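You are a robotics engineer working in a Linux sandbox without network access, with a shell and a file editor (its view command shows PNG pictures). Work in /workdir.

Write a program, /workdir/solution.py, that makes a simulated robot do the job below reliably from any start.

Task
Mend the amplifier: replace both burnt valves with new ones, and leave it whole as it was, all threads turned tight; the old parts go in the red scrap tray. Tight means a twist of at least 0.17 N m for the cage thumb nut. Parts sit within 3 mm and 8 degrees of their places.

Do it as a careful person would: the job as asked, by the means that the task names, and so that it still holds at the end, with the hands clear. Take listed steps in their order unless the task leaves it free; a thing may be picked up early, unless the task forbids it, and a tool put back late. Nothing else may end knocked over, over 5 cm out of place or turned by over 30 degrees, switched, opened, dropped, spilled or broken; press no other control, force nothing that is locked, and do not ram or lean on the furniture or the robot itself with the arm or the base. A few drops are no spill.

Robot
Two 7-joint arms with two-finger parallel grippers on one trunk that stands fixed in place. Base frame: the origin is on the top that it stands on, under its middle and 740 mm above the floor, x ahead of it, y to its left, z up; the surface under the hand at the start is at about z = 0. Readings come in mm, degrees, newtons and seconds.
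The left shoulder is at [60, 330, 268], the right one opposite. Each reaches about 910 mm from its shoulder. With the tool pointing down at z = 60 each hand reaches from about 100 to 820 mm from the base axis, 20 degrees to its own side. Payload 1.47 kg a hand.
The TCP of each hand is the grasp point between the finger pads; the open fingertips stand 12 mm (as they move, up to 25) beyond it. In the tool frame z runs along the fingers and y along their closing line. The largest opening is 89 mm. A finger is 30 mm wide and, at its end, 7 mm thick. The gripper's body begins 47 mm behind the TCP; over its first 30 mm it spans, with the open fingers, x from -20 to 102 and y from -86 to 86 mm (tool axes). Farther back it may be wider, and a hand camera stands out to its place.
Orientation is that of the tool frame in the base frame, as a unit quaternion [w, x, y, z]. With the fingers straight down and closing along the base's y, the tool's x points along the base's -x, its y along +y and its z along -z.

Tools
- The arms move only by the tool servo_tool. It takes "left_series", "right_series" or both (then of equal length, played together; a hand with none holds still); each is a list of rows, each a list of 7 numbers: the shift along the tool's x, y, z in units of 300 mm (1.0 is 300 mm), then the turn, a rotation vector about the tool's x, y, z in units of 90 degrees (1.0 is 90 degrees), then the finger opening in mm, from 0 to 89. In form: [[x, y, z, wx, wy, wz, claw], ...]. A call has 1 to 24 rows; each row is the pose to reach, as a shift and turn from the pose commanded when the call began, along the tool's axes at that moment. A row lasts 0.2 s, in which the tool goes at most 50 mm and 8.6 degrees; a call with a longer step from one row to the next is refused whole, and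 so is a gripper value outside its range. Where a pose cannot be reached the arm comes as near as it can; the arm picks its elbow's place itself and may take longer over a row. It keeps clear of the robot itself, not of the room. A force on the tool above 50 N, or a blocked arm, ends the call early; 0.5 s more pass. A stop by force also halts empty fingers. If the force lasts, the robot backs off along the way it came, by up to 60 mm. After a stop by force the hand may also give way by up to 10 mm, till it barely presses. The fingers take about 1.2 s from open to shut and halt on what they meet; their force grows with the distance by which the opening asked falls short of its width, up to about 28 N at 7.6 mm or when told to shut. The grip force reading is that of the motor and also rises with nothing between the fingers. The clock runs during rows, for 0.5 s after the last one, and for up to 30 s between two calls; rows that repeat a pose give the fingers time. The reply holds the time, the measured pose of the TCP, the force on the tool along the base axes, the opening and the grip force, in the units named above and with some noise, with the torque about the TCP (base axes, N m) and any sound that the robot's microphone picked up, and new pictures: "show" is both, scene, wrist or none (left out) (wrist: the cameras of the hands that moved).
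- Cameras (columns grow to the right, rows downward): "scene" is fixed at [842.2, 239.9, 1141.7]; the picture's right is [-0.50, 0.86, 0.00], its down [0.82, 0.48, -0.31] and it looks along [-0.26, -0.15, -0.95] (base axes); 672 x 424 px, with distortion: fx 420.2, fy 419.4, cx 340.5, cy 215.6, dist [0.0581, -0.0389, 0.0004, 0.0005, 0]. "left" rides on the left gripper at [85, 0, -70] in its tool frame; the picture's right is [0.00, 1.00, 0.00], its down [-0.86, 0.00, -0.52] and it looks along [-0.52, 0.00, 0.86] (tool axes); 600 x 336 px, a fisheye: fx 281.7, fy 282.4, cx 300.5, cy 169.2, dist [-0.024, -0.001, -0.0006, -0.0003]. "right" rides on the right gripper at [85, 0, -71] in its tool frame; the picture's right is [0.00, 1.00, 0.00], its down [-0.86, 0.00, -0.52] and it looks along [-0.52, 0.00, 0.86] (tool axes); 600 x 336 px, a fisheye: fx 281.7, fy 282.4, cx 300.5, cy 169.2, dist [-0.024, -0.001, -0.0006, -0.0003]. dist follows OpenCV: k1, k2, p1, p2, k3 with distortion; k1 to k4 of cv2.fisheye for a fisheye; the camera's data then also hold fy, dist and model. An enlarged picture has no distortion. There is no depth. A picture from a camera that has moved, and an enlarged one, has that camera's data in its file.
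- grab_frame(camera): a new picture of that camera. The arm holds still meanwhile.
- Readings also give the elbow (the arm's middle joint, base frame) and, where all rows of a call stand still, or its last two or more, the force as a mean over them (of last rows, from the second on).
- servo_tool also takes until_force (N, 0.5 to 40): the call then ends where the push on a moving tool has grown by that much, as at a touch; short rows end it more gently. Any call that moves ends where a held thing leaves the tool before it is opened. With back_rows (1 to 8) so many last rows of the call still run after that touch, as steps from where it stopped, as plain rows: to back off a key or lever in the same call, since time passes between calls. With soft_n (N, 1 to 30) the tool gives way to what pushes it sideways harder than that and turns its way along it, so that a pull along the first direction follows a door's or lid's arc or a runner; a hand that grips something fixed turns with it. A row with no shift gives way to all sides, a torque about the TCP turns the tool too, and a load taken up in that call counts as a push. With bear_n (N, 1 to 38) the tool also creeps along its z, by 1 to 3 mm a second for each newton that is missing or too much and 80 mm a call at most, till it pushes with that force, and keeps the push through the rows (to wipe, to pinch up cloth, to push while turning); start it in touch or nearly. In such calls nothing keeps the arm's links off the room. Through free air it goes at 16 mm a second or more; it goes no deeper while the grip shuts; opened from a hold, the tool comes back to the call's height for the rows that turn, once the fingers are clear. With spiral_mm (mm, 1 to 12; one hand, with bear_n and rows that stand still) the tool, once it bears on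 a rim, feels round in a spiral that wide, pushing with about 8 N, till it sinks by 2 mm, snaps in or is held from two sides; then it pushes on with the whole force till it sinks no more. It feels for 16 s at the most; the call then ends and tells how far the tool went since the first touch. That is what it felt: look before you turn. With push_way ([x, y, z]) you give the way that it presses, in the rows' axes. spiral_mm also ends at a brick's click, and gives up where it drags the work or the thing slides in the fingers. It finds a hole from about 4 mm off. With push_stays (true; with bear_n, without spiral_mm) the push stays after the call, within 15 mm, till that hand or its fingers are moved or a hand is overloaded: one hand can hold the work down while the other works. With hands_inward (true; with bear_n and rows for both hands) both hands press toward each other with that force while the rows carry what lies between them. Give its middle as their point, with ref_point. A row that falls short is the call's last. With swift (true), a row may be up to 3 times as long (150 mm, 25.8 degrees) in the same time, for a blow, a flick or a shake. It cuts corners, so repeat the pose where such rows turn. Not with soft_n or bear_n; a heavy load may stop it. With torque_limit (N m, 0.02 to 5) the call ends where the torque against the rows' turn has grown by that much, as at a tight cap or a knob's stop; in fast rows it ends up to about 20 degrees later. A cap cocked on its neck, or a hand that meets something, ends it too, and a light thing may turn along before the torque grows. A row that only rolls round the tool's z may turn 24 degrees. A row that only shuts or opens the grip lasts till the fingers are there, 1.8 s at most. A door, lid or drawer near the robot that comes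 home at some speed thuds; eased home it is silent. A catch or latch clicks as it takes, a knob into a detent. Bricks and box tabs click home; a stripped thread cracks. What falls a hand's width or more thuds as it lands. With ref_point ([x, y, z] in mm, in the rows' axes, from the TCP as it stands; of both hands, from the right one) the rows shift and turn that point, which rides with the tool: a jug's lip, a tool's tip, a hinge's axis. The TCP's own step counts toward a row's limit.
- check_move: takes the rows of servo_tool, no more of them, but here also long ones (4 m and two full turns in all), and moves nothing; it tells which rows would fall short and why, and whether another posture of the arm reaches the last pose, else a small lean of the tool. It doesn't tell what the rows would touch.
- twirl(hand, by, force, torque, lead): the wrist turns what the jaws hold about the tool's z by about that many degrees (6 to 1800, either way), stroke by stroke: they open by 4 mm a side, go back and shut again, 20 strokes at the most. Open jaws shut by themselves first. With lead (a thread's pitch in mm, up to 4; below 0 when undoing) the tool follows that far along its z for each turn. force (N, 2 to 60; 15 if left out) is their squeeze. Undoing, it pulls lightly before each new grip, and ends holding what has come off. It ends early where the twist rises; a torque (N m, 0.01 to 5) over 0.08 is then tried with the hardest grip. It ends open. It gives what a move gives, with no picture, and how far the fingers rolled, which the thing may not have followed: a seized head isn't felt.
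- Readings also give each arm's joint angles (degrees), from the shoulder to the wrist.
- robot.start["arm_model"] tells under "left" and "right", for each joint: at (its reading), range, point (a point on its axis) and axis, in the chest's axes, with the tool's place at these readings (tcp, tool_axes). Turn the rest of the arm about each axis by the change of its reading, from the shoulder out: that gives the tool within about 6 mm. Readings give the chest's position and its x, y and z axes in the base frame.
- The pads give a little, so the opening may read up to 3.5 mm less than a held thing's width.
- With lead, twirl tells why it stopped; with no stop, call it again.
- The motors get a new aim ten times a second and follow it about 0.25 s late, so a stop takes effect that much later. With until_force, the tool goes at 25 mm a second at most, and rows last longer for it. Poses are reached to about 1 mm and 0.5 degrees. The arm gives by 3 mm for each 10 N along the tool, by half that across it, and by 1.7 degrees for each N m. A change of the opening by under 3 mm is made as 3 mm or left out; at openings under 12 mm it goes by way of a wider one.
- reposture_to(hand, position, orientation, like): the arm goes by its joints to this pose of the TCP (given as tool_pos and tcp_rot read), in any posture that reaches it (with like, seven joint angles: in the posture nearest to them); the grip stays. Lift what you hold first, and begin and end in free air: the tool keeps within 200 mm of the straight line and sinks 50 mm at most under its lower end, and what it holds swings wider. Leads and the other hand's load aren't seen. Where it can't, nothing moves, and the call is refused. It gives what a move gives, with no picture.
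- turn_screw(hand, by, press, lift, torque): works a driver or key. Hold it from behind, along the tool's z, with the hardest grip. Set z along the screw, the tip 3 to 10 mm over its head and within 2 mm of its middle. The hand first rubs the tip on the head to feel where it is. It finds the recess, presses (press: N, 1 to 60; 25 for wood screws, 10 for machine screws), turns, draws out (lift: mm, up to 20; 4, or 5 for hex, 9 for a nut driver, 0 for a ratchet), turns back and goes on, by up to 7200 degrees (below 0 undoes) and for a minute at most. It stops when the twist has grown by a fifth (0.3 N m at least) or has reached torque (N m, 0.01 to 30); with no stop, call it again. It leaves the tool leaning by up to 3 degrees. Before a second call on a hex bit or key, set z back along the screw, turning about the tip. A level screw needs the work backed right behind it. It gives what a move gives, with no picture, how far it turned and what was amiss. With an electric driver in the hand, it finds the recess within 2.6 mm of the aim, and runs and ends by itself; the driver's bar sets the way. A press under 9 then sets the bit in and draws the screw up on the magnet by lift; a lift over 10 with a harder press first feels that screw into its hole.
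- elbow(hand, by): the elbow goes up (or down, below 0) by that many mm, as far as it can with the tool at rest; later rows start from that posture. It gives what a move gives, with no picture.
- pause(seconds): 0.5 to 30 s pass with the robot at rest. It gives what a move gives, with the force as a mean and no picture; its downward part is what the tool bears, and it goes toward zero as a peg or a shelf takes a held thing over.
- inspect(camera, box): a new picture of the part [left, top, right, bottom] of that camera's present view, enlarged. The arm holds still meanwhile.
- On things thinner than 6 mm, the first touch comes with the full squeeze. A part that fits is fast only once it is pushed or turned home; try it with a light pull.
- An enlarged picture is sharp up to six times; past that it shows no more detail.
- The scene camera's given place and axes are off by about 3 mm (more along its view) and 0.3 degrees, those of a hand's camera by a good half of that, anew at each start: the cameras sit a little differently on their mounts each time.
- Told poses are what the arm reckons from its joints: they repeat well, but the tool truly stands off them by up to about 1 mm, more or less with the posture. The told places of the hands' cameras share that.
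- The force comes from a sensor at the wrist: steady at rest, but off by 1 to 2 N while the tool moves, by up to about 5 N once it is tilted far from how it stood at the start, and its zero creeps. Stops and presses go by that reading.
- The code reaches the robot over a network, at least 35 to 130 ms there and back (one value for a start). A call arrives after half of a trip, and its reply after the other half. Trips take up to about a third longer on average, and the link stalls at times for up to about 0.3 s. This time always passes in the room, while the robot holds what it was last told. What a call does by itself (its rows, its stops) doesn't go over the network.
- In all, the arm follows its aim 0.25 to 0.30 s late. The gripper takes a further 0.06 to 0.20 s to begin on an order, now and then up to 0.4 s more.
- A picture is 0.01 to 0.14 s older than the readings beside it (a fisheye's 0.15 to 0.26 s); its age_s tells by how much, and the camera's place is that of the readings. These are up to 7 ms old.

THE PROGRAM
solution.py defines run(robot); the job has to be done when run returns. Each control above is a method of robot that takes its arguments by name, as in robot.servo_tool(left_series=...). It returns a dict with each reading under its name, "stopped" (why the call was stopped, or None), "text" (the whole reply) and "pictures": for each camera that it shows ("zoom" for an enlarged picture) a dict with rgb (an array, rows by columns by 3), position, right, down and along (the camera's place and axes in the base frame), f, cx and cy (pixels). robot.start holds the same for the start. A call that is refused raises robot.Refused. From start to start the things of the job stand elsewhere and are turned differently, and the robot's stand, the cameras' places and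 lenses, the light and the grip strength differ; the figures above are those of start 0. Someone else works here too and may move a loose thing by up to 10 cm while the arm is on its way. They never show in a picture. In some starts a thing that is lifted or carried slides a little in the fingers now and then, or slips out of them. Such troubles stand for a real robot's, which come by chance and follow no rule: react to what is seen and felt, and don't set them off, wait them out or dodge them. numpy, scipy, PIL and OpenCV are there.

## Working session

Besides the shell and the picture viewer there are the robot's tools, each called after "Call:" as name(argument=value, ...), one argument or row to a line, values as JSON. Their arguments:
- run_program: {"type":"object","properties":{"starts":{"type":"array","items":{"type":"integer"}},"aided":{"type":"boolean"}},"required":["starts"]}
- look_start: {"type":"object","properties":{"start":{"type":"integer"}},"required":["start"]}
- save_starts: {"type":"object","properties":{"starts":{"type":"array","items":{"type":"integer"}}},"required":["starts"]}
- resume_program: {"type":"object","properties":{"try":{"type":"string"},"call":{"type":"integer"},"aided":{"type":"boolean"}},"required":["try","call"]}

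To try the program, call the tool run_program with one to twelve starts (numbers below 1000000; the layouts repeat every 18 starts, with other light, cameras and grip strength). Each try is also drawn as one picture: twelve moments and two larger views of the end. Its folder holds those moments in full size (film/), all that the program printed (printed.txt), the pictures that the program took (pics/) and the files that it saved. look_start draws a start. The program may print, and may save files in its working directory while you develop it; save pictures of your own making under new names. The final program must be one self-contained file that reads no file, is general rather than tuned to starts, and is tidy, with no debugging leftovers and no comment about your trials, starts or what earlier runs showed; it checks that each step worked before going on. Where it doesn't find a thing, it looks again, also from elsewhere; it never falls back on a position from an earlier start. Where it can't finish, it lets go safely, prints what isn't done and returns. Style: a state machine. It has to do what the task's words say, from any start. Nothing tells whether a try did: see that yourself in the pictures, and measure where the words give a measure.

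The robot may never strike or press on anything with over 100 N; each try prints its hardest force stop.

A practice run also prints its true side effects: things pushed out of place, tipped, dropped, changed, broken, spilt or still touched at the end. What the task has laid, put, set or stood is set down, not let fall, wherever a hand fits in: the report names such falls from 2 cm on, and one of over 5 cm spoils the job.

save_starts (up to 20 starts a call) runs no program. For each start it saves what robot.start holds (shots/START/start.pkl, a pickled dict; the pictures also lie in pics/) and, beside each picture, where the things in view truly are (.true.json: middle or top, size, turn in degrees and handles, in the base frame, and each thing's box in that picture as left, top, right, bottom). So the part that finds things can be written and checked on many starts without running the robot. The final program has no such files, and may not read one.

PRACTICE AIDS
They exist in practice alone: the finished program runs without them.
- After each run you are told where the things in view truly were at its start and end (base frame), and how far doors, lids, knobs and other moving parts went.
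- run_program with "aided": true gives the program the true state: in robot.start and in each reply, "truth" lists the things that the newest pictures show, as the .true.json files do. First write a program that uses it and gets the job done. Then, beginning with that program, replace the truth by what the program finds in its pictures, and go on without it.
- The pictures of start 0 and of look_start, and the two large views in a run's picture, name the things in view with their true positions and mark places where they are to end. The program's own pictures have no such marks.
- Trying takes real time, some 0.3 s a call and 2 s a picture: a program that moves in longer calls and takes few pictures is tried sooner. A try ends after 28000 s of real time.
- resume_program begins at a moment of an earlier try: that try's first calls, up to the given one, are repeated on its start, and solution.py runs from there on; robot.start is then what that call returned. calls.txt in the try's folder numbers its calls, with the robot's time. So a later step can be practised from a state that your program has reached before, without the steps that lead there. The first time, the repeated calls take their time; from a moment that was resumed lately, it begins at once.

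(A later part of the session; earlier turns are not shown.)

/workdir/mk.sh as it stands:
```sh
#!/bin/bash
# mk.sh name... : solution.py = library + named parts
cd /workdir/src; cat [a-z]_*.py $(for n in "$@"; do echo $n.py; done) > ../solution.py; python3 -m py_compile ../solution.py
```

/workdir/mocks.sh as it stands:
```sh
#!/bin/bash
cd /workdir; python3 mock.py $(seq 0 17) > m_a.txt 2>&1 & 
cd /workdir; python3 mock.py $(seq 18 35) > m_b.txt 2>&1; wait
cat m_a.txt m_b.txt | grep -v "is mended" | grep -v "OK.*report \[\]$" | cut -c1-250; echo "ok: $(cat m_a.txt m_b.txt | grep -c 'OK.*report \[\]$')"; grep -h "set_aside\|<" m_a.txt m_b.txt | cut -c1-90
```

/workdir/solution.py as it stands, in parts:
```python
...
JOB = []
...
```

```bash
cd /workdir && cat mock.py; grep -n "def wrench" -B1 -A32 src/h_hand.py; grep -n "def play" -A45 src/b_arm.py; grep -n "def rolls" -A12 src/b_arm.py
```

```text
"""Kinematic dry run: no physics, fits succeed at their guess."""
import sys
import lab
from lab import *
G=vars(lab)
class Mock:
    def __init__(s,n):
        s.start,s.V,s.T=start(n); s.now=dict(s.start); s.t=0; s.width={'left':0,'right':0}; s.calls=0
        arms=arms_of(s.start); s.chain={h:a.chain for h,a in arms.items()}; s.aim={h:a.pose for h,a in arms.items()}; s.worst=[]
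    def servo_tool(s,**k):
        h='left' if 'left_series' in k else 'right'; base=s.aim[h]; j=np.array(s.now[h+'_joint angles']); last=np.zeros(7); s.calls+=1
        assert 1<=len(k[h+'_series'])<=24
        for r in k[h+'_series']:
            r=np.array(r); f=3 if k.get('swift') else 1
            d=norm(r[:3]-last[:3])*300; a=norm(rotvec(from_rotvec(last[3:6]*90).T@from_rotvec(r[3:6]*90)))
            pure=d<1e-3 and norm(r[3:5]-last[3:5])<1e-4
            assert d<=50*f and a<=(24 if pure and f==1 else 8.6*f),(d,a,k.keys()); last=r
            assert 0<=r[6]<=89
            p=base*Pose(r[:3]*300,from_rotvec(r[3:6]*90)); q=s.chain[h].solve(p,j,0.5)
            if q is None or abs(q[6])>178: s.worst.append((s.calls,h,p.p.round()))
            if q is not None: j=q
            s.t+=0.2
        s.aim[h]=p; x,y,z,w=Rotation.from_matrix(p.R).as_quat(); s.t+=.6
        if r[6]>s.width[h]: s.width[h]=0
        s.now.update({h+'_tool_pos':list(p.p),h+'_tcp_rot':[w,x,y,z],h+'_joint angles':list(j),h+'_opening':max(r[6],s.width[h]),'time_s':s.t})
        tight='torque_limit' in k and JOB.part.rise<0.9
        s.twisted=tight or getattr(s,'twisted',False) and r[6]<11.5
        s.now[h+'_wrist_torque']=[0,0,.3*s.twisted]
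        return dict(s.now,stopped='torque' if tight else None,text='heard: snap' if 'until_force' not in k and JOB.part in JOB.room.new and p.p[2]<117 else '')
    def reposture_to(s,hand,position,orientation,like):
        json.dumps([position,orientation,like]); s.reps=getattr(s,'reps',0)+1
        s.now[hand+'_joint angles']=list(s.chain[hand].solve(s.aim[hand],like,upright=True)); s.t+=2; return dict(s.now,text='',stopped=None)
    def inspect(s,camera,box): return dict(s.now,text='',pictures={'zoom':s.start['pictures'][camera]})
    def grab_frame(s,camera): return dict(s.now,text='',pictures={camera:s.start['pictures'][camera]})
real_fit=fit_outline
G['fit_outline']=lambda views,outline,pose,*a,**k: Fit(pose,0.8,1.0)
G['seek_outline']=lambda views,outline,pose,*a: pose
G['mount_error']=lambda *a: vec(.01,0,0)
G['stripe_turned']=lambda v,p,s: (p*flat_pose(0,0,-90 if abs(p.R[2,2])>.9 else np.random.uniform(-180,180)),.3)
_take=Hand.close_on
def take(self,part,tool,width,leeway=3.5):
    self.link.robot.width[self.side]=0; self._w=width; g=self.grip
    def grip(c,rest=0): self.link.robot.width[self.side]=width; return g(c,rest)
    self.grip=grip; _take(self,part,tool,width,leeway); del self.grip
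Hand.close_on=take
_grip=Arm.play
def play(self,steps,**k):
    if steps and steps[-1][1]<11.5: self.link.robot.width[self.side]=24.8
    return _grip(self,steps,**k)
Hand.play=play
def feel(self,goal,force,step=5):
    who=sys._getframe(1).f_code.co_name
    up={'set_down':10,'roll_away':4,'drag_cage':8,'lower_onto':4+(6 if self.load and self.load.kind=='nut' else 0)}.get(who,0)
    self.go(goal.moved(EZ*up),step=5); return up>0
Hand.feel=feel
_furn=Room.furnish; _map=Room.map_floor
def furnish(self,views):
    T=JOB.link.robot.T; V=list(JOB.link.robot.V.values()); _furn(self,V)
    c=tr(T,'valve cage')[0]; self.amplifier=flat_pose(*c['centre'][:2],c['yaw']); return True
Room.furnish=furnish; Room.map_floor=lambda self,v:_map(self,list(JOB.link.robot.V.values()))
def search_block(self):
    self.left.go_home(); self.right.look(self.room.block.p,300,400,100); self.right.calibrate(block_outline,self.room.block,23,130,240)
    for v,t in zip(self.room.new,tr(self.link.robot.T,'new valve')):
        c=np.array(t['centre'],float)
        if t['tilt']==0: v.state,v.pose='standing',flat_pose(*c[:2],t['yaw'],54)
        else:
            v.state='loose'; slope=90-t['tilt'] if t['tilt']<80 else -2
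            ps=[Pose(c,(flat_pose(0,0,t['yaw']+a)*resting_valve(slope,0)).R) for a in (FLIP*90,0,180,45,135,125)]
            v.pose=next((p for p in ps if distance_to(self.room.boxes(v),p(np.outer([-28,0,28],EZ))).min()>11),ps[0])
    return 'choose'
Job.search_block=search_block
def see_loose(self,part,near,swings):
    assert len(self.look_round(near(EZ*18),95,230,swings))==2; return part.pose
Hand.see_loose=see_loose
Job.check_tray=lambda self:(self.see_tray(),'choose')[1]
Mock.Refused=type('Refused',(Exception,),{})
FLIP=1
if __name__=='__main__':
  for n in [int(a) for a in sys.argv[1:]]:
    t0=time.time(); np.random.seed(n); FLIP=1 if n<18 else -1; robot=Mock(n); JOB=job=Job(robot); state='survey'; seq=[]
    while state:
        t1=time.time()
        if state not in('choose','use_load'): seq.append(state)
        if state=='fetch_part': seq[-1]+=str(job.part.pose.p[:2].round().astype(int).tolist())
        state=job.step(state)
        if time.time()-t1>8: seq[-1]+=f'<{time.time()-t1:.0f}s>'
        if job.setbacks: print([(v.state,v.pose.p.round(),v.pose.R[:,2].round(2)) for v in job.room.new if v.pose], job.room.block.p, job.room.block.yaw); break
    print(n,'OK' if not job.setbacks else 'FAIL',f'sim {robot.t:.0f}s calls {robot.calls}+{getattr(robot,"reps",0)} cpu {time.time()-t0:.0f}s',' '.join(s for s in seq if '<' in s or '[' in s or s in('set_aside','roll_away')),seq[-1],robot.worst[:2],flush=True)
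218-
219:    def wrench(self, idle_twist):
220-        """Rolls on in small steps until the nut is tight, and returns the twist that it bears; or None.
221-
222-        It goes by plain steps, since the wrist springs back after a stop."""
223-        twists = [0.0, 0.0]
224-        while len(twists) < 40 and self.roll_room()[1] > 10:
225-            self.play(self.rolls(self.aim, 3, self.claw))
226-            twists.append(self.torque[2] - idle_twist)
227-            if np.mean(twists[-3:]) >= TIGHT:
228-                return np.mean(twists[-3:])
229-            if len(twists) > 10 and np.mean(np.abs(twists[-8:])) < 0.05:
230-                break
231-        return None
232-
233-    def draw_back(self, distance):
234-        """Backs off along the tool's axis, or straight up where that way is barred."""
235-        back = self.aim.advanced(-distance)
236-        if not self.course(back, self.aim, self.joints) or self.feel(back, 20 if self.load else 6, 10):
237-            self.feel(self.aim.moved(EZ * distance), 20, 10)
238-
239-    def withdraw(self):
240-        """Draws back from whatever the fingers are close to."""
241-        self.grip(self.claw if self.load else max(self.claw, min(89, self.opening + 8)), rest=1)
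242-        near = self.room.amplifier and self.room.clearance([self.aim], self.skin(self.claw))[0] < 25
243-        if near or norm(self.aim.p - self.other.aim.p) < 200:
244-            self.draw_back(60)
245-        self.check_load()
246-
247-    # ---- looking
248-
249-    def try_look(self, point, radius, distance, side=None, slant=18.0):
250-        """A close-up of the point from about that side, with the tool leaning outward if it is far; or None."""
251-        outward = self.outward(point)
127:    def play(self, steps, **options):
128-        """Runs (pose, opening) rows. Returns why the call was stopped, or None."""
129-        for first in range(0, len(steps), 24):
130-            part, rows, roll = steps[first:first + 24], [], np.zeros(3)
131-            for pose, claw in part:
132-                shift = self.aim.inverse() * pose
133-                w = rotvec(shift.R)
134-                if norm(w) > 1e-6 and norm(w - roll) > 180:
135-                    w = w - 360 * unit(w)
136-                roll = w
137-                rows.append([*map(float, shift.p / 300), *map(float, w / 90), float(claw)])
138-            stopped = self.link.call("servo_tool", **{f"{self.side}_series": rows}, **options)["stopped"]
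139-            way = [self.aim] + [pose for pose, _ in part]
140-            self.aim, self.claw = part[-1]
141-            distance, angle = self.aim.gap(self.pose)
142-            if stopped and "row's line" in stopped:
143-                self.aim = self.nearest_on(way)
144-            elif stopped or "bear_n" in options or (distance > 15 or angle > 5) and norm(self.force) < 10:
145-                self.aim = self.pose
146-            if stopped:
147-                return stopped
148-        return None
149-
150-    def reposture(self, joints):
151-        """Brings the arm to about these joint angles with the tool where it is, unless the robot finds no way."""
152-        x, y, z, w = map(float, Rotation.from_matrix(self.aim.R).as_quat())
153-        try:
154-            return self.link.call("reposture_to", hand=self.side, position=self.aim.p.tolist(),
155-                                  orientation=[w, x, y, z], like=joints.tolist())["stopped"]
156-        except self.link.robot.Refused:
157-            return None
158-
159-    def nearest_on(self, way):
160-        """The pose on a chain of rows that is nearest to the measured one."""
161-        here = self.pose
162-        poses = [a.toward(b, share) for a, b in zip(way, way[1:]) for share in np.linspace(0, 1, 41)]
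163-        return min(poses, key=lambda pose: math.hypot(*pose.gap(here)))
164-
165-    def line(self, start, end, claw, step=45.0, twist=8.0):
166-        distance, angle = start.gap(end)
167-        count = max(1, math.ceil(distance / step), math.ceil(angle / twist))
168-        return [(start.toward(end, k / count), claw) for k in range(1, count + 1)]
169-
170-    def go(self, *poses, claw=None, step=45.0, twist=8.0, rest=0, **options):
171-        """Moves through the poses on straight lines."""
172-        claw = self.claw if claw is None else claw
227:    def rolls(self, start, degrees, claw, advance=0.0):
228-        count = max(1, math.ceil(abs(degrees) / 23.5))
229-        return [(start * Pose(EZ * advance * k / count, turn(EZ, degrees * k / count)), claw)
230-                for k in range(1, count + 1)]
231-
232-    def roll_room(self):
233-        """How far the wrist can roll about the tool's z: (back, forth), the first one negative."""
234-        tool, _, axes = self.chain.forward(self.joints)
235-        ends = np.sign(axes[6] @ tool.R[:, 2]) * (vec(self.chain.low[6], self.chain.high[6]) - self.joints[6])
236-        return ends.min(), ends.max()
237-
238-
239-class Link:
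```

```bash
cd /workdir && python3 - <<'E'
s=open('mock.py').read()
s=s.replace("        for r in k[h+'_series']:\n","        for r in k[h+'_series'][:3 if 'torque_limit' in k and JOB.part.rise<0.9 else 24]:\n")
open('mock.py','w').write(s)
s=open('mocks.sh').read()
s=s.replace('grep -v "is mended"','grep -v "is mended\\|turned tight"')
open('mocks.sh','w').write(s)
E
export OMP_NUM_THREADS=1; (nohup ./mocks.sh > mocks_out.txt 2>&1 &); tail -12 solution.py
```

```text
STOP_AT = ('undo_nut', 'lift_cage')
def _pv(self):
    if not leans(self.room.cage.pose): print('cage stands', P(self.room.cage.pose)); return None
    self.part = self.room.cage; return 'fetch_part'
Job.pull_valve = _pv
def SETUP(job, room):
    T = [t for c in ('scene', 'left') for t in job.link.robot.grab_frame(camera=c)['truth']]
    nuts = sorted({tuple(t['centre'][:2]) for t in T if t['name'] == 'cage thumb nut'}); print(nuts, [(t['centre'], t['yaw'], t['tilt']) for t in T if t['name'] == 'valve cage'][:1])
    room.cage.state, room.cage.pose = 'missing', flat_pose(400, -100, 171, 100)
    for p, at in zip(room.nuts, nuts * 2): p.state, p.pose = 'loose', flat_pose(*at, 0)
_rc = Job.rescue_cage
Job.rescue_cage = lambda self: _rc(self) if self.visits['drag_cage'] else 'plan_drag'
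```

Call:
resume_program(
  try="037_start174",
  call=96,
  aided=true,
)

```text
start 174: the program ran to its end; ended at 403 s after 105 calls; force stops 0; side effects: none; picture: runs/053_start174/film.png
truly, at the start (base frame, mm): amplifier chassis middle [536.0, 140.0, 77.0], turned 82.0 degrees; valve cage middle [529.0, 140.0, 96.0], turned 82.0 degrees; new valve middle [590.0, -282.0, 15.0], turned -99.0 degrees; new valve middle [591.0, -75.0, 15.0], turned 91.0 degrees; cage thumb nut middle [520.0, 73.0, 149.0], turned 82.0 degrees; cage thumb nut middle [539.0, 208.0, 149.0], turned 82.0 degrees; burnt valve middle [526.0, 115.0, 84.0], turned 82.0 degrees; burnt valve middle [533.0, 166.0, 84.0], turned 82.0 degrees; red scrap tray top [565.0, 472.0, 3.0], turned 55.0 degrees; amplifier leaflet middle [274.0, 146.0, 133.0], turned 84.0 degrees; green band t-shirt middle [461.0, -494.0, 46.0], its own corners (two of the hem, then the upper outer ends) [[363.0, -451.0, 2.0], [395.0, -470.0, 1.0], [365.0, -534.0, 30.0], [365.0, -519.0, 4.0]], the middle of its top edge [520.0, -515.0, 79.0], 13% lying open
truly, at the end (base frame, mm): amplifier chassis middle [536.0, 140.0, 77.0], turned 82.0 degrees; valve cage middle [349.0, -163.0, 46.0], turned -135.0 degrees; new valve middle [594.0, -282.0, 15.0], turned -102.0 degrees; new valve middle [591.0, -75.0, 15.0], turned 91.0 degrees; cage thumb nut middle [661.0, 342.0, 6.0], turned 137.0 degrees; cage thumb nut middle [459.0, 379.0, 6.0], turned 99.0 degrees; burnt valve middle [526.0, 115.0, 84.0], turned 82.0 degrees; burnt valve middle [533.0, 166.0, 84.0], turned 82.0 degrees; red scrap tray top [565.0, 472.0, 3.0], turned 55.0 degrees; amplifier leaflet middle [274.0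, 150.0, 133.0], turned 84.0 degrees; green band t-shirt middle [467.0, -493.0, 41.0], its own corners (two of the hem, then the upper outer ends) [[362.0, -450.0, 2.0], [395.0, -470.0, 2.0], [367.0, -534.0, 34.0], [365.0, -519.0, 5.0]], the middle of its top edge [542.0, -511.0, 60.0], 14% lying open; valve block middle [622.0, -183.0, 12.0], turned 88.0 degrees
[(459.0, 379.0), (661.0, 342.0)] [([368.0, -128.0, 26.0], 171.0, 90)]
cage stands [349.0,-161.5,0.0] yaw -135.0 z[0.0,-0.0,1.0]
```

```bash
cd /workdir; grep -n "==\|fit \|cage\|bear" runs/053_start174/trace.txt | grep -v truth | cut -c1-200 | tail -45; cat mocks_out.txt
```

```text
21:     fit furnish tray_outline sup 0.98 seen 0.76 moved [3.8, -2.3, 0.0] 0.8deg -> [565.8,471.7,0.0] yaw 55.2 z[0.0,-0.0,1.0]
22:     fit furnish tray_outline sup 0.93 seen 1.00 moved [6.4, 4.0, -0.0] 0.7deg -> [568.4,478.0,-0.0] yaw 55.3 z[0.0,-0.0,1.0]
23:     fit furnish tray_outline sup 0.64 seen 1.00 moved [-2.6, -6.2, -0.0] 0.4deg -> [559.4,467.8,-0.0] yaw 55.6 z[0.0,-0.0,1.0]
24:     fit furnish tray_outline sup 0.79 seen 0.90 moved [1.6, 5.5, -0.0] 1.8deg -> [371.6,-111.5,-0.0] yaw 75.8 z[-0.0,0.0,1.0]
25:     fit furnish tray_outline sup 0.56 seen 0.81 moved [-2.2, -8.5, -0.0] 2.2deg -> [367.8,-125.5,-0.0] yaw 76.2 z[0.0,-0.0,1.0]
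26:     fit furnish tray_outline sup 0.71 seen 0.70 moved [2.3, -2.4, -0.0] 0.1deg -> [372.3,-119.4,-0.0] yaw 73.9 z[0.0,0.0,1.0]
27:     fit furnish tray_outline sup 0.56 seen 1.00 moved [5.1, 1.6, -0.0] 1.2deg -> [375.1,-115.4,-0.0] yaw 72.8 z[0.0,-0.0,1.0]
28:     fit furnish block_outline sup 1.00 seen 1.00 moved [0.8, -4.3, 0.0] 0.5deg -> [619.8,-184.3,0.0] yaw 87.5 z[0.0,-0.0,1.0]
29:     fit furnish block_outline sup 0.99 seen 1.00 moved [-0.1, 4.2, -0.0] 0.2deg -> [618.9,-175.8,-0.0] yaw 87.8 z[0.0,-0.0,1.0]
30:     fit furnish block_outline sup 0.98 seen 1.00 moved [-0.2, 4.9, -0.0] 0.1deg -> [618.8,-175.1,-0.0] yaw 88.1 z[0.0,-0.0,1.0]
31:     fit furnish block_outline sup 1.00 seen 1.00 moved [-3.9, -3.6, -0.0] 0.3deg -> [615.1,-183.6,-0.0] yaw 87.7 z[0.0,-0.0,1.0]
32:     fit furnish block_outline sup 0.62 seen 0.54 moved [-1.3, -7.8, -0.0] 2.3deg -> [218.7,481.2,-0.0] yaw 171.7 z[0.0,0.0,1.0]
33:     fit furnish block_outline sup 0.41 seen 1.00 moved [2.8, -4.3, -0.0] 3.6deg -> [222.8,484.7,-0.0] yaw 177.6 z[-0.0,0.0,1.0]
34:     fit furnish block_outline sup 0.57 seen 1.00 moved [3.4, 3.8, -0.0] 4.7deg -> [223.4,492.8,-0.0] yaw 178.7 z[0.0,-0.0,1.0]
35:     fit furnish block_outline sup 0.43 seen 1.00 moved [-5.8, -0.5, -0.0] 5.3deg -> [214.2,488.5,-0.0] yaw 179.3 z[0.0,-0.0,1.0]
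36:== measure (call 9) real 37s ['loose', 'loose', 'missing', 'fitted', 'fitted', 'missing', 'missing']
44:     fit mount_error post_outline sup 0.97 seen 0.98 moved [-0.0, 0.6, -0.4] 0.0deg -> [538.2,206.4,142.1] yaw 82.0 z[0.0,0.0,1.0]
45:     fit mount_error post_outline sup 0.98 seen 1.00 moved [0.2, -0.5, -1.2] 0.0deg -> [538.4,210.3,141.3] yaw 82.0 z[0.0,0.0,1.0]
46:     fit mount_error post_outline sup 0.72 seen 1.00 moved [-0.3, 0.3, 3.4] 0.0deg -> [539.0,212.1,145.9] yaw 82.0 z[0.0,-0.0,1.0]
48:     fit measure post_outline sup 0.90 seen 0.99 moved [0.3, 0.2, 0.0] 0.0deg -> [538.3,208.6,142.5] yaw 82.0 z[0.0,0.0,1.0]
53:     fit measure post_outline sup 0.84 seen 1.00 moved [-0.2, -0.4, 0.0] 0.0deg -> [519.6,74.2,142.5] yaw 82.0 z[-0.0,0.0,1.0]
54:== search_seats (call 19) real 73s ['loose', 'loose', 'missing', 'fitted', 'fitted', 'missing', 'missing']
56:== search_near (call 19) real 73s ['loose', 'loose', 'missing', 'fitted', 'fitted', 'missing', 'missing']
64:      likely cage [[336, -116, 0], [360, -136, 0], [388, -120, 0], [420, -128, 0], [396, -152, 0], [304, -128, 0], [332, -148, 0], [364, -100, 0]]
81:     fit fit_loose_cage cage_edges sup 0.63 seen 0.95 moved [2.1, -0.4, -0.0] 0.3deg -> [375.6,-81.0,26.0] yaw -9.5 z[-0.166,-0.986,0.0]
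84:      cage (array([ 367.9, -126.6,   26. ]), '[360.3,-172.2,26.0] yaw 170.5 z[0.166,0.986,-0.0]')
85:== pull_valve (call 39) real 136s ['loose', 'loose', 'loose', 'fitted', 'fitted', 'missing', 'missing']
87:== fetch_part (call 39) real 136s ['loose', 'loose', 'loose', 'fitted', 'fitted', 'missing', 'missing']
89:== rescue_cage (call 39) real 136s ['loose', 'loose', 'loose', 'fitted', 'fitted', 'missing', 'missing']
91:== plan_drag (call 39) real 136s ['loose', 'loose', 'loose', 'fitted', 'fitted', 'missing', 'missing']
93:== drag_cage (call 39) real 136s ['loose', 'loose', 'loose', 'fitted', 'fitted', 'missing', 'missing']
100:#45 t=306.7 (8r) servo r[9] [400.1,-184.2,54.7] F[-1.3,1.7,7.9] T[0.0,-0.27,0.06] op 87.2/0.0 j[0,0,23,123] bear_n=12
102:== find_again (call 46) real 173s ['loose', 'loose', 'loose', 'fitted', 'fitted', 'missing', 'missing']
123:     fit fit_loose_cage cage_edges sup 0.79 seen 1.00 moved [-2.0, 0.2, 0.0] 0.3deg -> [442.7,-258.2,26.0] yaw 171.2 z[0.152,0.988,-0.0]
126:      cage (array([ 449.8, -212.5,   26. ]), '[442.7,-258.2,26.0] yaw 171.2 z[0.152,0.988,-0.0]')
127:== pull_valve (call 63) real 227s ['loose', 'loose', 'loose', 'fitted', 'fitted', 'missing', 'missing']
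129:== fetch_part (call 63) real 227s ['loose', 'loose', 'loose', 'fitted', 'fitted', 'missing', 'missing']
131:== rescue_cage (call 63) real 227s ['loose', 'loose', 'loose', 'fitted', 'fitted', 'missing', 'missing']
141:== pass_cage (call 71) real 620s ['loose', 'loose', 'held', 'fitted', 'fitted', 'missing', 'missing']
147:     fit sight cage_outline sup 0.93 seen 1.00 moved [1.8, -1.5, -0.6] 0.6deg -> [541.8,-45.6,295.4] yaw 179.5 z[0.004,0.953,0.302]
154:== stand_cage (call 81) real 685s ['loose', 'loose', 'held', 'fitted', 'fitted', 'missing', 'missing']
162:== find_again (call 87) real 727s ['loose', 'loose', 'loose', 'fitted', 'fitted', 'missing', 'missing']
179:     fit fit_loose_cage cage_edges sup 0.63 seen 1.00 moved [-0.3, -0.3, -0.0] 0.3deg -> [349.0,-161.5,0.0] yaw -135.0 z[0.0,-0.0,1.0]
182:      cage (array([ 349. , -161.5,   46.3]), '[349.0,-161.5,0.0] yaw -135.0 z[0.0,-0.0,1.0]')
183:== pull_valve (call 100) real 764s ['loose', 'loose', 'loose', 'fitted', 'fitted', 'missing', 'missing']
ok: 36
13 OK sim 551s calls 255+1 cpu 11s roll_away set_aside fetch_part[410, 42] fetch_part[422,
16 OK sim 582s calls 283+1 cpu 11s roll_away roll_away set_aside fetch_part[434, 18] fetch
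30 OK sim 553s calls 254+1 cpu 10s roll_away set_aside fetch_part[350, -150] fetch_part[45
31 OK sim 557s calls 255+2 cpu 12s roll_away set_aside fetch_part[410, 42] fetch_part[422,
```

View /workdir/runs/053_start174/film.png

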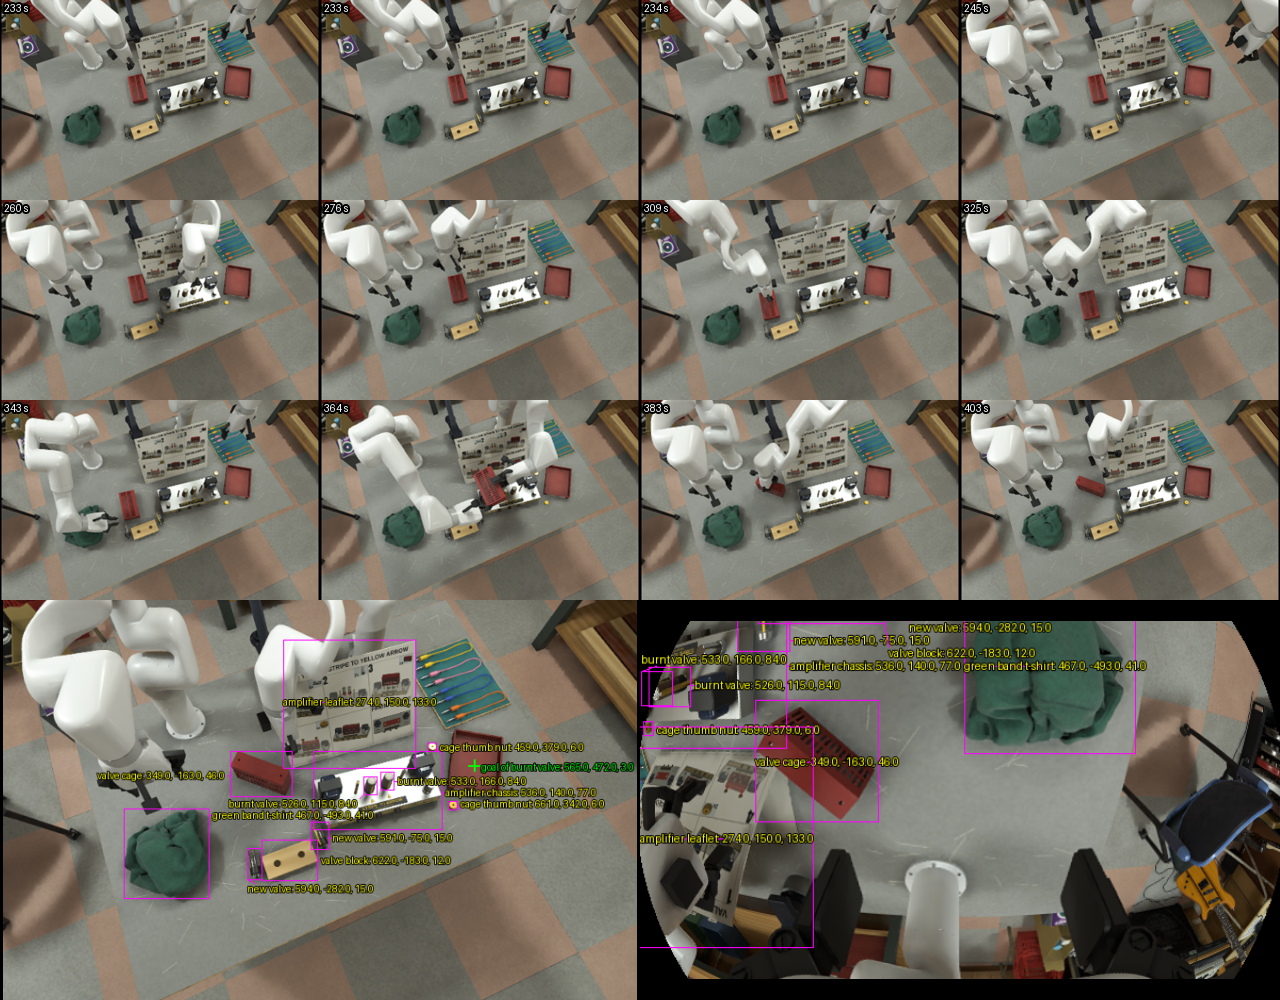

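```bash
cd /workdir && ./mk.sh && wc solution.py && awk 'length>120{print FILENAME": "FNR}' solution.py; python3 -m pyflakes solution.py 2>&1 | head; python3 - <<'E'
import ast,re,collections
s=open('solution.py').read(); t=ast.parse(s)
names=[]
for n in ast.walk(t):
    if isinstance(n,(ast.FunctionDef,ast.ClassDef)): names.append(n.name)
    if isinstance(n,ast.Name) and isinstance(n.ctx,ast.Store) and n.id.isupper(): names.append(n.id)
    if isinstance(n,ast.Attribute) and isinstance(n.ctx,ast.Store): names.append(n.attr)
    if isinstance(n,ast.alias): names.append((n.asname or n.name))
for n in sorted(set(names)):
    if len(re.findall(r'\b'+re.escape(n)+r'\b',s))<2 and not n.startswith('__'): print('unused',n)
for f in ast.walk(t):
    if isinstance(f,ast.FunctionDef):
        st={n.id for n in ast.walk(f) if isinstance(n,ast.Name) and isinstance(n.ctx,ast.Store)}|{a.arg for a in f.args.args}
        ld={n.id for n in ast.walk(f) if isinstance(n,ast.Name) and isinstance(n.ctx,ast.Load)}
        u=st-ld-{'_','self','eye'}
        if u: print(f.name,'unused local',u)
E
grep -n "#" solution.py | head -40; grep -n "open(\|pickle\|truth\|print(" solution.py | grep -v reopen; head -40 solution.py
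```

```text
  2812  16958 140832 solution.py
solution.py: 1351
python3.13: No module named pyflakes
locate unused local {'merit'}
see_loose unused local {'outline'}
22:# ---------------------------------------------------------------- geometry
113:# A box is a (pose, low corner, high corner).
148:# ---------------------------------------------------------------- arms
399:# ---------------------------------------------------------------- pictures
535:# ---------------------------------------------------------------- fitting outlines to pictures
536:# An outline is a table with a row for each edge point: place (3), tangent (3), outward way (3) and shade,
537:# which is 1 where the inner side is the darker one, -1 where it is the lighter one and 0 where either may be.
735:# ---------------------------------------------------------------- finding things by their colours
736:# A pattern is a list of (points, tint, weight): where on a thing that tint shows, or, with a weight below 0, does not.
814:# ---------------------------------------------------------------- the things of the job
815:# The amplifier's frame lies on the table under the middle of the cage, x along it, the arrows toward -y.
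1050:# A valve's frame lies in its middle, z toward its top, x toward its stripe.
1053:# Heights on a valve, how far to either side, the tint and its weight.
1152:# ---------------------------------------------------------------- the table's state, and room to move in
1159:# For each kind of part: its outline, and the height and radius of a ball that holds what shows of it.
1367:# ---------------------------------------------------------------- a hand that knows the room
1419:    # ---- finding ways
1490:    # ---- moving
1613:    # ---- looking
1757:    # ---- choosing grips and places
1907:    # ---- taking and letting go
2015:# ---------------------------------------------------------------- the job
2057:    # ---- deciding
2096:    # ---- looking over the table
2161:    # ---- searching for a missing part
2262:    # ---- nuts and cage
2534:    # ---- burnt valves
2592:    # ---- new valves, and valves that lie
2766:    # ---- setbacks, and the end
2049:            print(f"{state}: {setback}")
2523:                print(f"A thumb nut is turned tight with {twist:.2f} N m.")
2805:        print("Not done: " + ", ".join(undone) if undone else "The amplifier is mended.")
"""Mends the amplifier: takes off the thumb nuts and the cage, scraps the two burnt valves, plugs in the new ones
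with their stripes to the arrows, and puts the cage back under tight nuts.

Lengths are in mm, angles in degrees, forces in N. Things are found roughly by their colours and then exactly by
fitting their outlines to pictures. The state machine is the class Job, at the end."""

import collections
import copy
import functools
import itertools
import math

import cv2
import numpy as np
from scipy import ndimage, spatial
from scipy.spatial.transform import Rotation

EX, EY, EZ = np.eye(3)
HANDS = ("left", "right")


# ---------------------------------------------------------------- geometry

def vec(*values):
    return np.array(values, float)


def norm(v):
    return float(np.linalg.norm(v))


def unit(v):
    return np.asarray(v, float) / max(norm(v), 1e-12)


def wrap(degrees, period=360.0):
    return (degrees + period / 2) % period - period / 2


def turn(axis, degrees):
```

```bash
cd /workdir && cat src/g_room.py; grep -n "def locate" -A28 src/e_plan.py
```

```text
# ---------------------------------------------------------------- the table's state, and room to move in

FLOOR_STEP = 6.0
NUT_WIDTH, CAGE_WIDTH, CAGE_WALL, GLASS_WIDTH, PAD_HALF = 24.8, 52.0, 2.0, 28.8, 15.0
EXTENTS = {"nut": (both(12.5), both(12.5), (0, NUT_HEIGHT)),
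           "cage": (both(84), both(26), (0, CAGE_HEIGHT)),
           "valve": (both(14), both(14), (VALVE_TIP, VALVE_TOP))}
# For each kind of part: its outline, and the height and radius of a ball that holds what shows of it.
LOOKS = {"nut": (nut_outline, NUT_HEIGHT, 26), "cage": (cage_outline, CAGE_HEIGHT, 95), "valve": (valve_outline, 0, 48)}
PATTERNS = {"nut": nut_pattern, "cage": bulk_pattern, "valve": base_pattern}
ON_SEAT = ("fitted", "started", "mended")


class Part:
    """A nut, the cage or a valve.

    Its state is fitted (on its seat, to come off), held, loose, stray (a nut on top of something), standing (a valve
    on end), missing, lost, scrapped, started (on its seat, not yet fast) or mended (on its seat for good). rise is how
    far it stands above its seat, pose where it was last known to be, hold its pose in the frame of the tool."""

    def __init__(self, kind, name, state, seat=None):
        self.kind, self.name, self.state, self.seat = kind, name, state, seat
        self.pose = self.hold = self.width = None
        self.rise, self.misses, self.rolls = 0.0, 0, 0

    def box(self, pose):
        return box(pose, *EXTENTS[self.kind])

    def points(self, pose):
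        _, low, high = self.box(pose)
        return pose(low + (high - low) * BOX_LATTICE)


class Room:
    """Where everything stands."""

    def __init__(self):
        self.amplifier = self.tray = self.block = self.leaflet = None
        self.floor = self.floor_cells = self.outlying = None
        self.posts = [flat_pose(x, 0, 0, CAGE_TOP) for x in both(POST_X)]
        self.nuts = [Part("nut", "thumb nut", "fitted", seat) for seat in self.posts]
        self.cage = Part("cage", "cage", "fitted", flat_pose(0, 0, 0, DECK))
        self.sockets = [flat_pose(x, 0, -90, SEATED_HEIGHT) for x in both(SOCKET_X)]
        self.burnt = [Part("valve", "burnt valve", "fitted", seat) for seat in self.sockets]
        self.new = [Part("valve", "new valve", "missing") for _ in self.sockets]
        self.parts = self.nuts + [self.cage] + self.burnt + self.new

    def where(self, part):
        """The pose of a part that is in no hand, or None."""
        if part.state in ON_SEAT:
            return self.amplifier and (self.amplifier * part.seat).moved(EZ * part.rise)
        return None if part.state in ("held", "missing", "lost") else part.pose

    def free_seats(self, part):
        """The empty seats that would take the part."""
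        seats = {"nut": self.posts, "cage": [self.cage.seat], "valve": self.sockets}[part.kind]
        taken = [other.seat for other in self.parts if other.state in ON_SEAT]
        return [seat for seat in seats if seat not in taken]

    def in_tray(self, point):
        return bool(np.all(np.abs(self.tray.inverse()(point)[:2]) < (66, 91)))

    def part_boxes(self, without=None):
        return [part.box(self.where(part)) for part in self.parts if part is not without and self.where(part)]

    def boxes(self, without=None):
        things = ((self.amplifier, amplifier_boxes), (self.tray, tray_boxes), (self.block, block_boxes),
                  (self.leaflet, leaflet_boxes))
        return [item for pose, shape in things if pose for item in shape(pose)] + self.part_boxes(without)

    def boxes_above(self, height, without=None):
        return [item for item in self.boxes(without) if max(item[0](np.array(item[1:]))[:, 2]) > height]

    def red_boxes(self):
        return tray_boxes(self.tray) + leaflet_boxes(self.leaflet)[:1]

    def clearance(self, poses, points, without=None):
        """For each tool pose, how near its points come to a thing or the table."""
        world = np.array([pose(points) for pose in poses])
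        low, high = world.min((0, 1)), world.max((0, 1))
        middle = ((low + high) / 2)[None]
        near = [item for item in self.boxes(without) if distance_to([item], middle)[0] < norm(high - low) / 2 + 40]
        return np.minimum(distance_to(near, world), world[..., 2]).min(1)

    def furnish(self, views):
        """Finds the amplifier, the tray, the valve block and the leaflet. Tells whether all were found."""
        plan, caged = Plan(views, (520, 0), (320, 600), 6.0), self.cage.state in ON_SEAT
        self.leaflet = Plan(views, (300, 0), (220, 450), 6.0).locate(LEAFLET_PATTERN, np.arange(40, 140, 3))[0][1]
        things = (("amplifier", AMPLIFIER_PATTERN + CAGE_PATTERN * caged, 360, amplifier_outline(caged)),
                  ("tray", TRAY_PATTERN, 180, tray_outline), ("block", BLOCK_PATTERN, 180, block_outline))
        for name, pattern, yaws, outline in things:
            found, known = [], getattr(self, name)
            for merit, guess in plan.locate(pattern, np.arange(0, yaws, 4), 2, 100) + [(0.6, known)] * bool(known):
                near = seek_outline(views[-4:], outline, guess, 42, 6, 3.0)
                fits = [fit_outline([view], outline, near, [5, 5, 0, 0, 0, 2], fine=1.0) for view in views[-4:]]
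                shares = [fit.support * fit.seen for fit in fits]
                if merit > 0.2 and max(shares) > 0.4:
                    middle = np.median([fit.pose.p for fit, share in zip(fits, shares) if share > 0.4], 0)
                    found.append((merit + sum(shares) / 2, Pose(middle, fits[np.argmax(shares)].pose.R)))
            if not found:
                return False
            setattr(self, name, max(found, key=lambda place: place[0])[1])
        return True

    def map_floor(self, views):
        """Notes where bare table shows, and how far each place lies outside the ring of things that stand on it."""
        plan = Plan(views, (500, 0), (400, 650), FLOOR_STEP, self.boxes())
        match, seen = plan.tints(0.0, "table")
        bare = ndimage.binary_closing((match * seen).sum(0) > 0.4 * seen.sum(0), iterations=1)
        cells = plan.cells(0.0)
        corners = [pose(low + (high - low) * BOX_LATTICE) for pose, low, high in self.boxes()]
        corners = np.vstack(corners + [[(60, 330, 0), (60, -330, 0)]])[:, :2]
        between = spatial.Delaunay(corners).find_simplex(cells[..., :2]) >= 0
        self.floor, self.floor_cells = bare, cells
        self.outlying = ndimage.distance_transform_cdt(~between, "taxicab") * FLOOR_STEP

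    def vacate(self, part, pose):
        """Notes that a part has left that place."""
        place = distance_to([part.box(pose)], self.floor_cells + EZ * 10) < 25
        self.floor[place], self.outlying[place] = True, 0

    def floor_room(self, reserved=(), without=None, outlying=30):
        """A function that tells how far bare table reaches round each of some points."""
        bare, corner = self.floor & (self.outlying <= outlying), self.floor_cells[0, 0]
        for lift in (3, 25):
            bare &= distance_to(self.boxes(without) + list(reserved), self.floor_cells + EZ * lift) > FLOOR_STEP / 2
        room = ndimage.distance_transform_edt(np.pad(bare, 1))[1:-1, 1:-1] * FLOOR_STEP
        return lambda at: ndimage.map_coordinates(room, np.moveaxis(at - corner, -1, 0)[:2] / FLOOR_STEP, order=1)

    def slides(self, part):
        """Clear ways for a part over the table, each a list of shifts; short ones to roomy places first."""
        floor_room, points, options = self.floor_room((), part, 100), part.points(part.pose), []
        middle, shares = flat_pose(*points.mean(0)[:2], 0), np.linspace(0, 1, 10)
        for x, y, yaw in itertools.product(range(-240, 241, 30), range(-240, 241, 30), range(-180, 181, 30)):
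            spare = floor_room((middle * flat_pose(x, y, yaw) * middle.inverse())(points)).min()
            if spare > 12 and math.hypot(x, y) < 260 and (x or y or yaw):
                options.append((math.hypot(x, y) + abs(yaw) - 3 * min(spare, 50), x, y, yaw))
        for _, *way in sorted(options)[:400]:
            shifts = [middle * flat_pose(*share * vec(*way)) * middle.inverse() for share in shares]
            spares = floor_room(np.array([shift(points) for shift in shifts])).min(1)
            gaps = self.clearance([shift.moved(EZ * 12) for shift in shifts], points, part)
            if spares.min() >= min(8, spares[0]) and gaps.min() >= min(8, gaps[0] - 1):
                yield shifts

    def floor_under(self, point):
        """The height of the level surface on which a thing with its middle there rests."""
        floors = [floor for floor in (TRAY_FLOOR, BLOCK_HEIGHT, DECK, TRANSFORMER_TOP, CAGE_TOP)
                  if floor < point[2] - 5 and self.bears(vec(point[0], point[1], floor))]
        return max(floors, default=0.0)

    def bears(self, point):
        """Whether that point lies on an open, level surface."""
        things = self.boxes(self.cage) if self.cage.state not in ON_SEAT else self.boxes()
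        below, above = distance_to(things, np.array([point - EZ, point + 1.2 * EZ]))
        return above > 0 and (point[2] == 0 or below < 0)

    def likely_places(self, kind, views, centre, half):
        """Where the views may show a loose part of that kind, the likeliest first: poses on the floors under them."""
        places, is_cage = [], kind == "cage"
        for floor in (0.0, DECK) if is_cage else (0.0, TRAY_FLOOR, BLOCK_HEIGHT, DECK, TRANSFORMER_TOP, CAGE_TOP):
            hidden = self.red_boxes() if is_cage else self.boxes_above(max(floor + 5, 35))
            plan = Plan(views, centre, half, 3.0 if kind == "nut" else 4.0, hidden)
            for merit, pose in plan.locate(PATTERNS[kind](floor), [0], 20, 30):
                place = pose.moved(EZ * floor)
                if merit > 0.1 and self.bears(place.p) and distance_to(self.boxes(), place(EZ * 16)[None])[0] > 7:
                    far, high = max(0, norm(pose.p - plan.centre) - 120), floor > BLOCK_HEIGHT
                    places.append((merit - far / 600 - 0.25 * high, place))
        return [pose for _, pose in sorted(places, key=lambda place: -place[0])]


def valve_grips(valve):
    """Ways to take a valve that lies or leans: (cost, use, tool pose, the valve's width there).

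    The use is passing for a firm grip that leaves the top free for the other hand, else firm or pinch."""
    upright = Pose(valve.p, axes_from(valve.R[:, 2], EZ))
    slope = 90 - angle_between(valve.R[:, 2], EZ)
    pitches = (0,) if slope < 10 else (slope, slope - 15, slope + 15, slope - 30)
    grips = []
    for along, tilt, depth, pitch, side in itertools.product((-22, -18, -14, -6, 4, 12, 20), range(-32, 33, 8),
                                                             (12, 9, 6, 3, 0), pitches, (1, -1)):
        width = 32 if along < 0 else 29
        axes = turn(EZ, tilt) @ turn(EY, -pitch) @ axes_from(-EX, -side * EZ)
        tool = upright * Pose(EZ * along, axes).advanced(depth - fingertip(width))
        use = "pinch" if depth < 6 else "passing" if side > 0 and pitch == 0 and along <= -14 else "firm"
        cost = abs(tilt) / 12 + (12 - depth) / 3 + abs(along + 18) / 8 + abs(pitch - slope) / 15
        grips.append((cost, use, tool, width))
    return grips


@functools.cache
def cage_grips():
    """Ways to take the cage however it lies: (cost, tool pose in its frame, width).

    Across its width where that is free; else by an end wall, with one finger in its mouth."""
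    places = spots(both(35, 70) + [0], [0], 8) + spots(both(35, 70) + [0], [0], CAGE_HEIGHT - 8)
    places += [(x, 0, z) for x in both(76) for z in (25, 46, 68)]
    grips, bulk, skin = [], [cage_box(flat_pose(0, 0, 0))], gripper_points(CAGE_WIDTH + 20)
    for place, pitch, side in itertools.product(places, range(0, 360, 15), (0, 180)):
        tool = Pose(place, turn(EY, pitch) @ pointing_down(side))
        if distance_to(bulk, np.vstack([tool(skin), tool(EZ * -47)])).min() > 6 > distance_to(bulk, tool(EZ * 30)[None]):
            grips.append((norm(tool.p - CAGE_MIDDLE) / 20, tool, CAGE_WIDTH))
    for end, flank, slope, side in itertools.product((-1, 1), (-1, 1), (35, 42, 50), (1, -1)):
        cos, sin = level(slope)[:2]
        height = 6 + PAD_HALF * cos
        tips = vec(83 * end, flank * (height - 26), ((50 - height) * cos - PAD_HALF - 3) / sin)
        axes = axes_from(vec(0, -flank * sin, cos), side * vec(0, flank * cos, sin))
        grips.append((6 + slope / 8, Pose(tips, axes).advanced(-fingertip(CAGE_WALL)), CAGE_WALL))
    return grips


def can_stand(grip):
    """Whether the cage can be set down upright with the tool so on it."""
    return grip.R[2, 2] < -0.85


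56:    def locate(self, pattern, yaws, count=1, apart=40.0):
57-        """The best places for a pattern: (merit from -1 to 1, pose) pairs."""
58-        probes = [(point, tint, weight / len(points)) for points, tint, weight in pattern for point in points]
59-        rim = math.ceil(max(math.hypot(x, y) for (x, y, _), _, _ in probes) / self.step)
60-        evidence = {}
61-        for z, tint in {(z, tint) for (_, _, z), tint, _ in probes}:
62-            match, seen = self.tints(z, tint, rim)
63-            evidence[z, tint] = (((2 * match - 1) * seen).sum(0) / np.maximum(seen.sum(0), 1)).astype(np.float32)
64-        nx, ny = 2 * self.half + 1
65-        merits = np.zeros((len(yaws), nx, ny), np.float32)
66-        for merit, yaw in zip(merits, yaws):
67-            R = turn(EZ, yaw)
68-            for point, tint, weight in probes:
69-                i, j = rim + np.rint(R[:2] @ point / self.step).astype(int)
70-                merit += np.float32(weight) * evidence[point[2], tint][i:i + nx, j:j + ny]
71-        merits /= sum(abs(weight) for _, _, weight in pattern)
72-        best, cells, found = merits.max(0), self.cells(0.0), []
73-        for _ in range(count):
74-            i, j = np.unravel_index(best.argmax(), best.shape)
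75-            found.append((float(best[i, j]), Pose(cells[i, j], turn(EZ, yaws[merits[:, i, j].argmax()]))))
76-            best[np.linalg.norm(cells - cells[i, j], axis=-1) < apart] = -1
77-        return found
78-
79-
```

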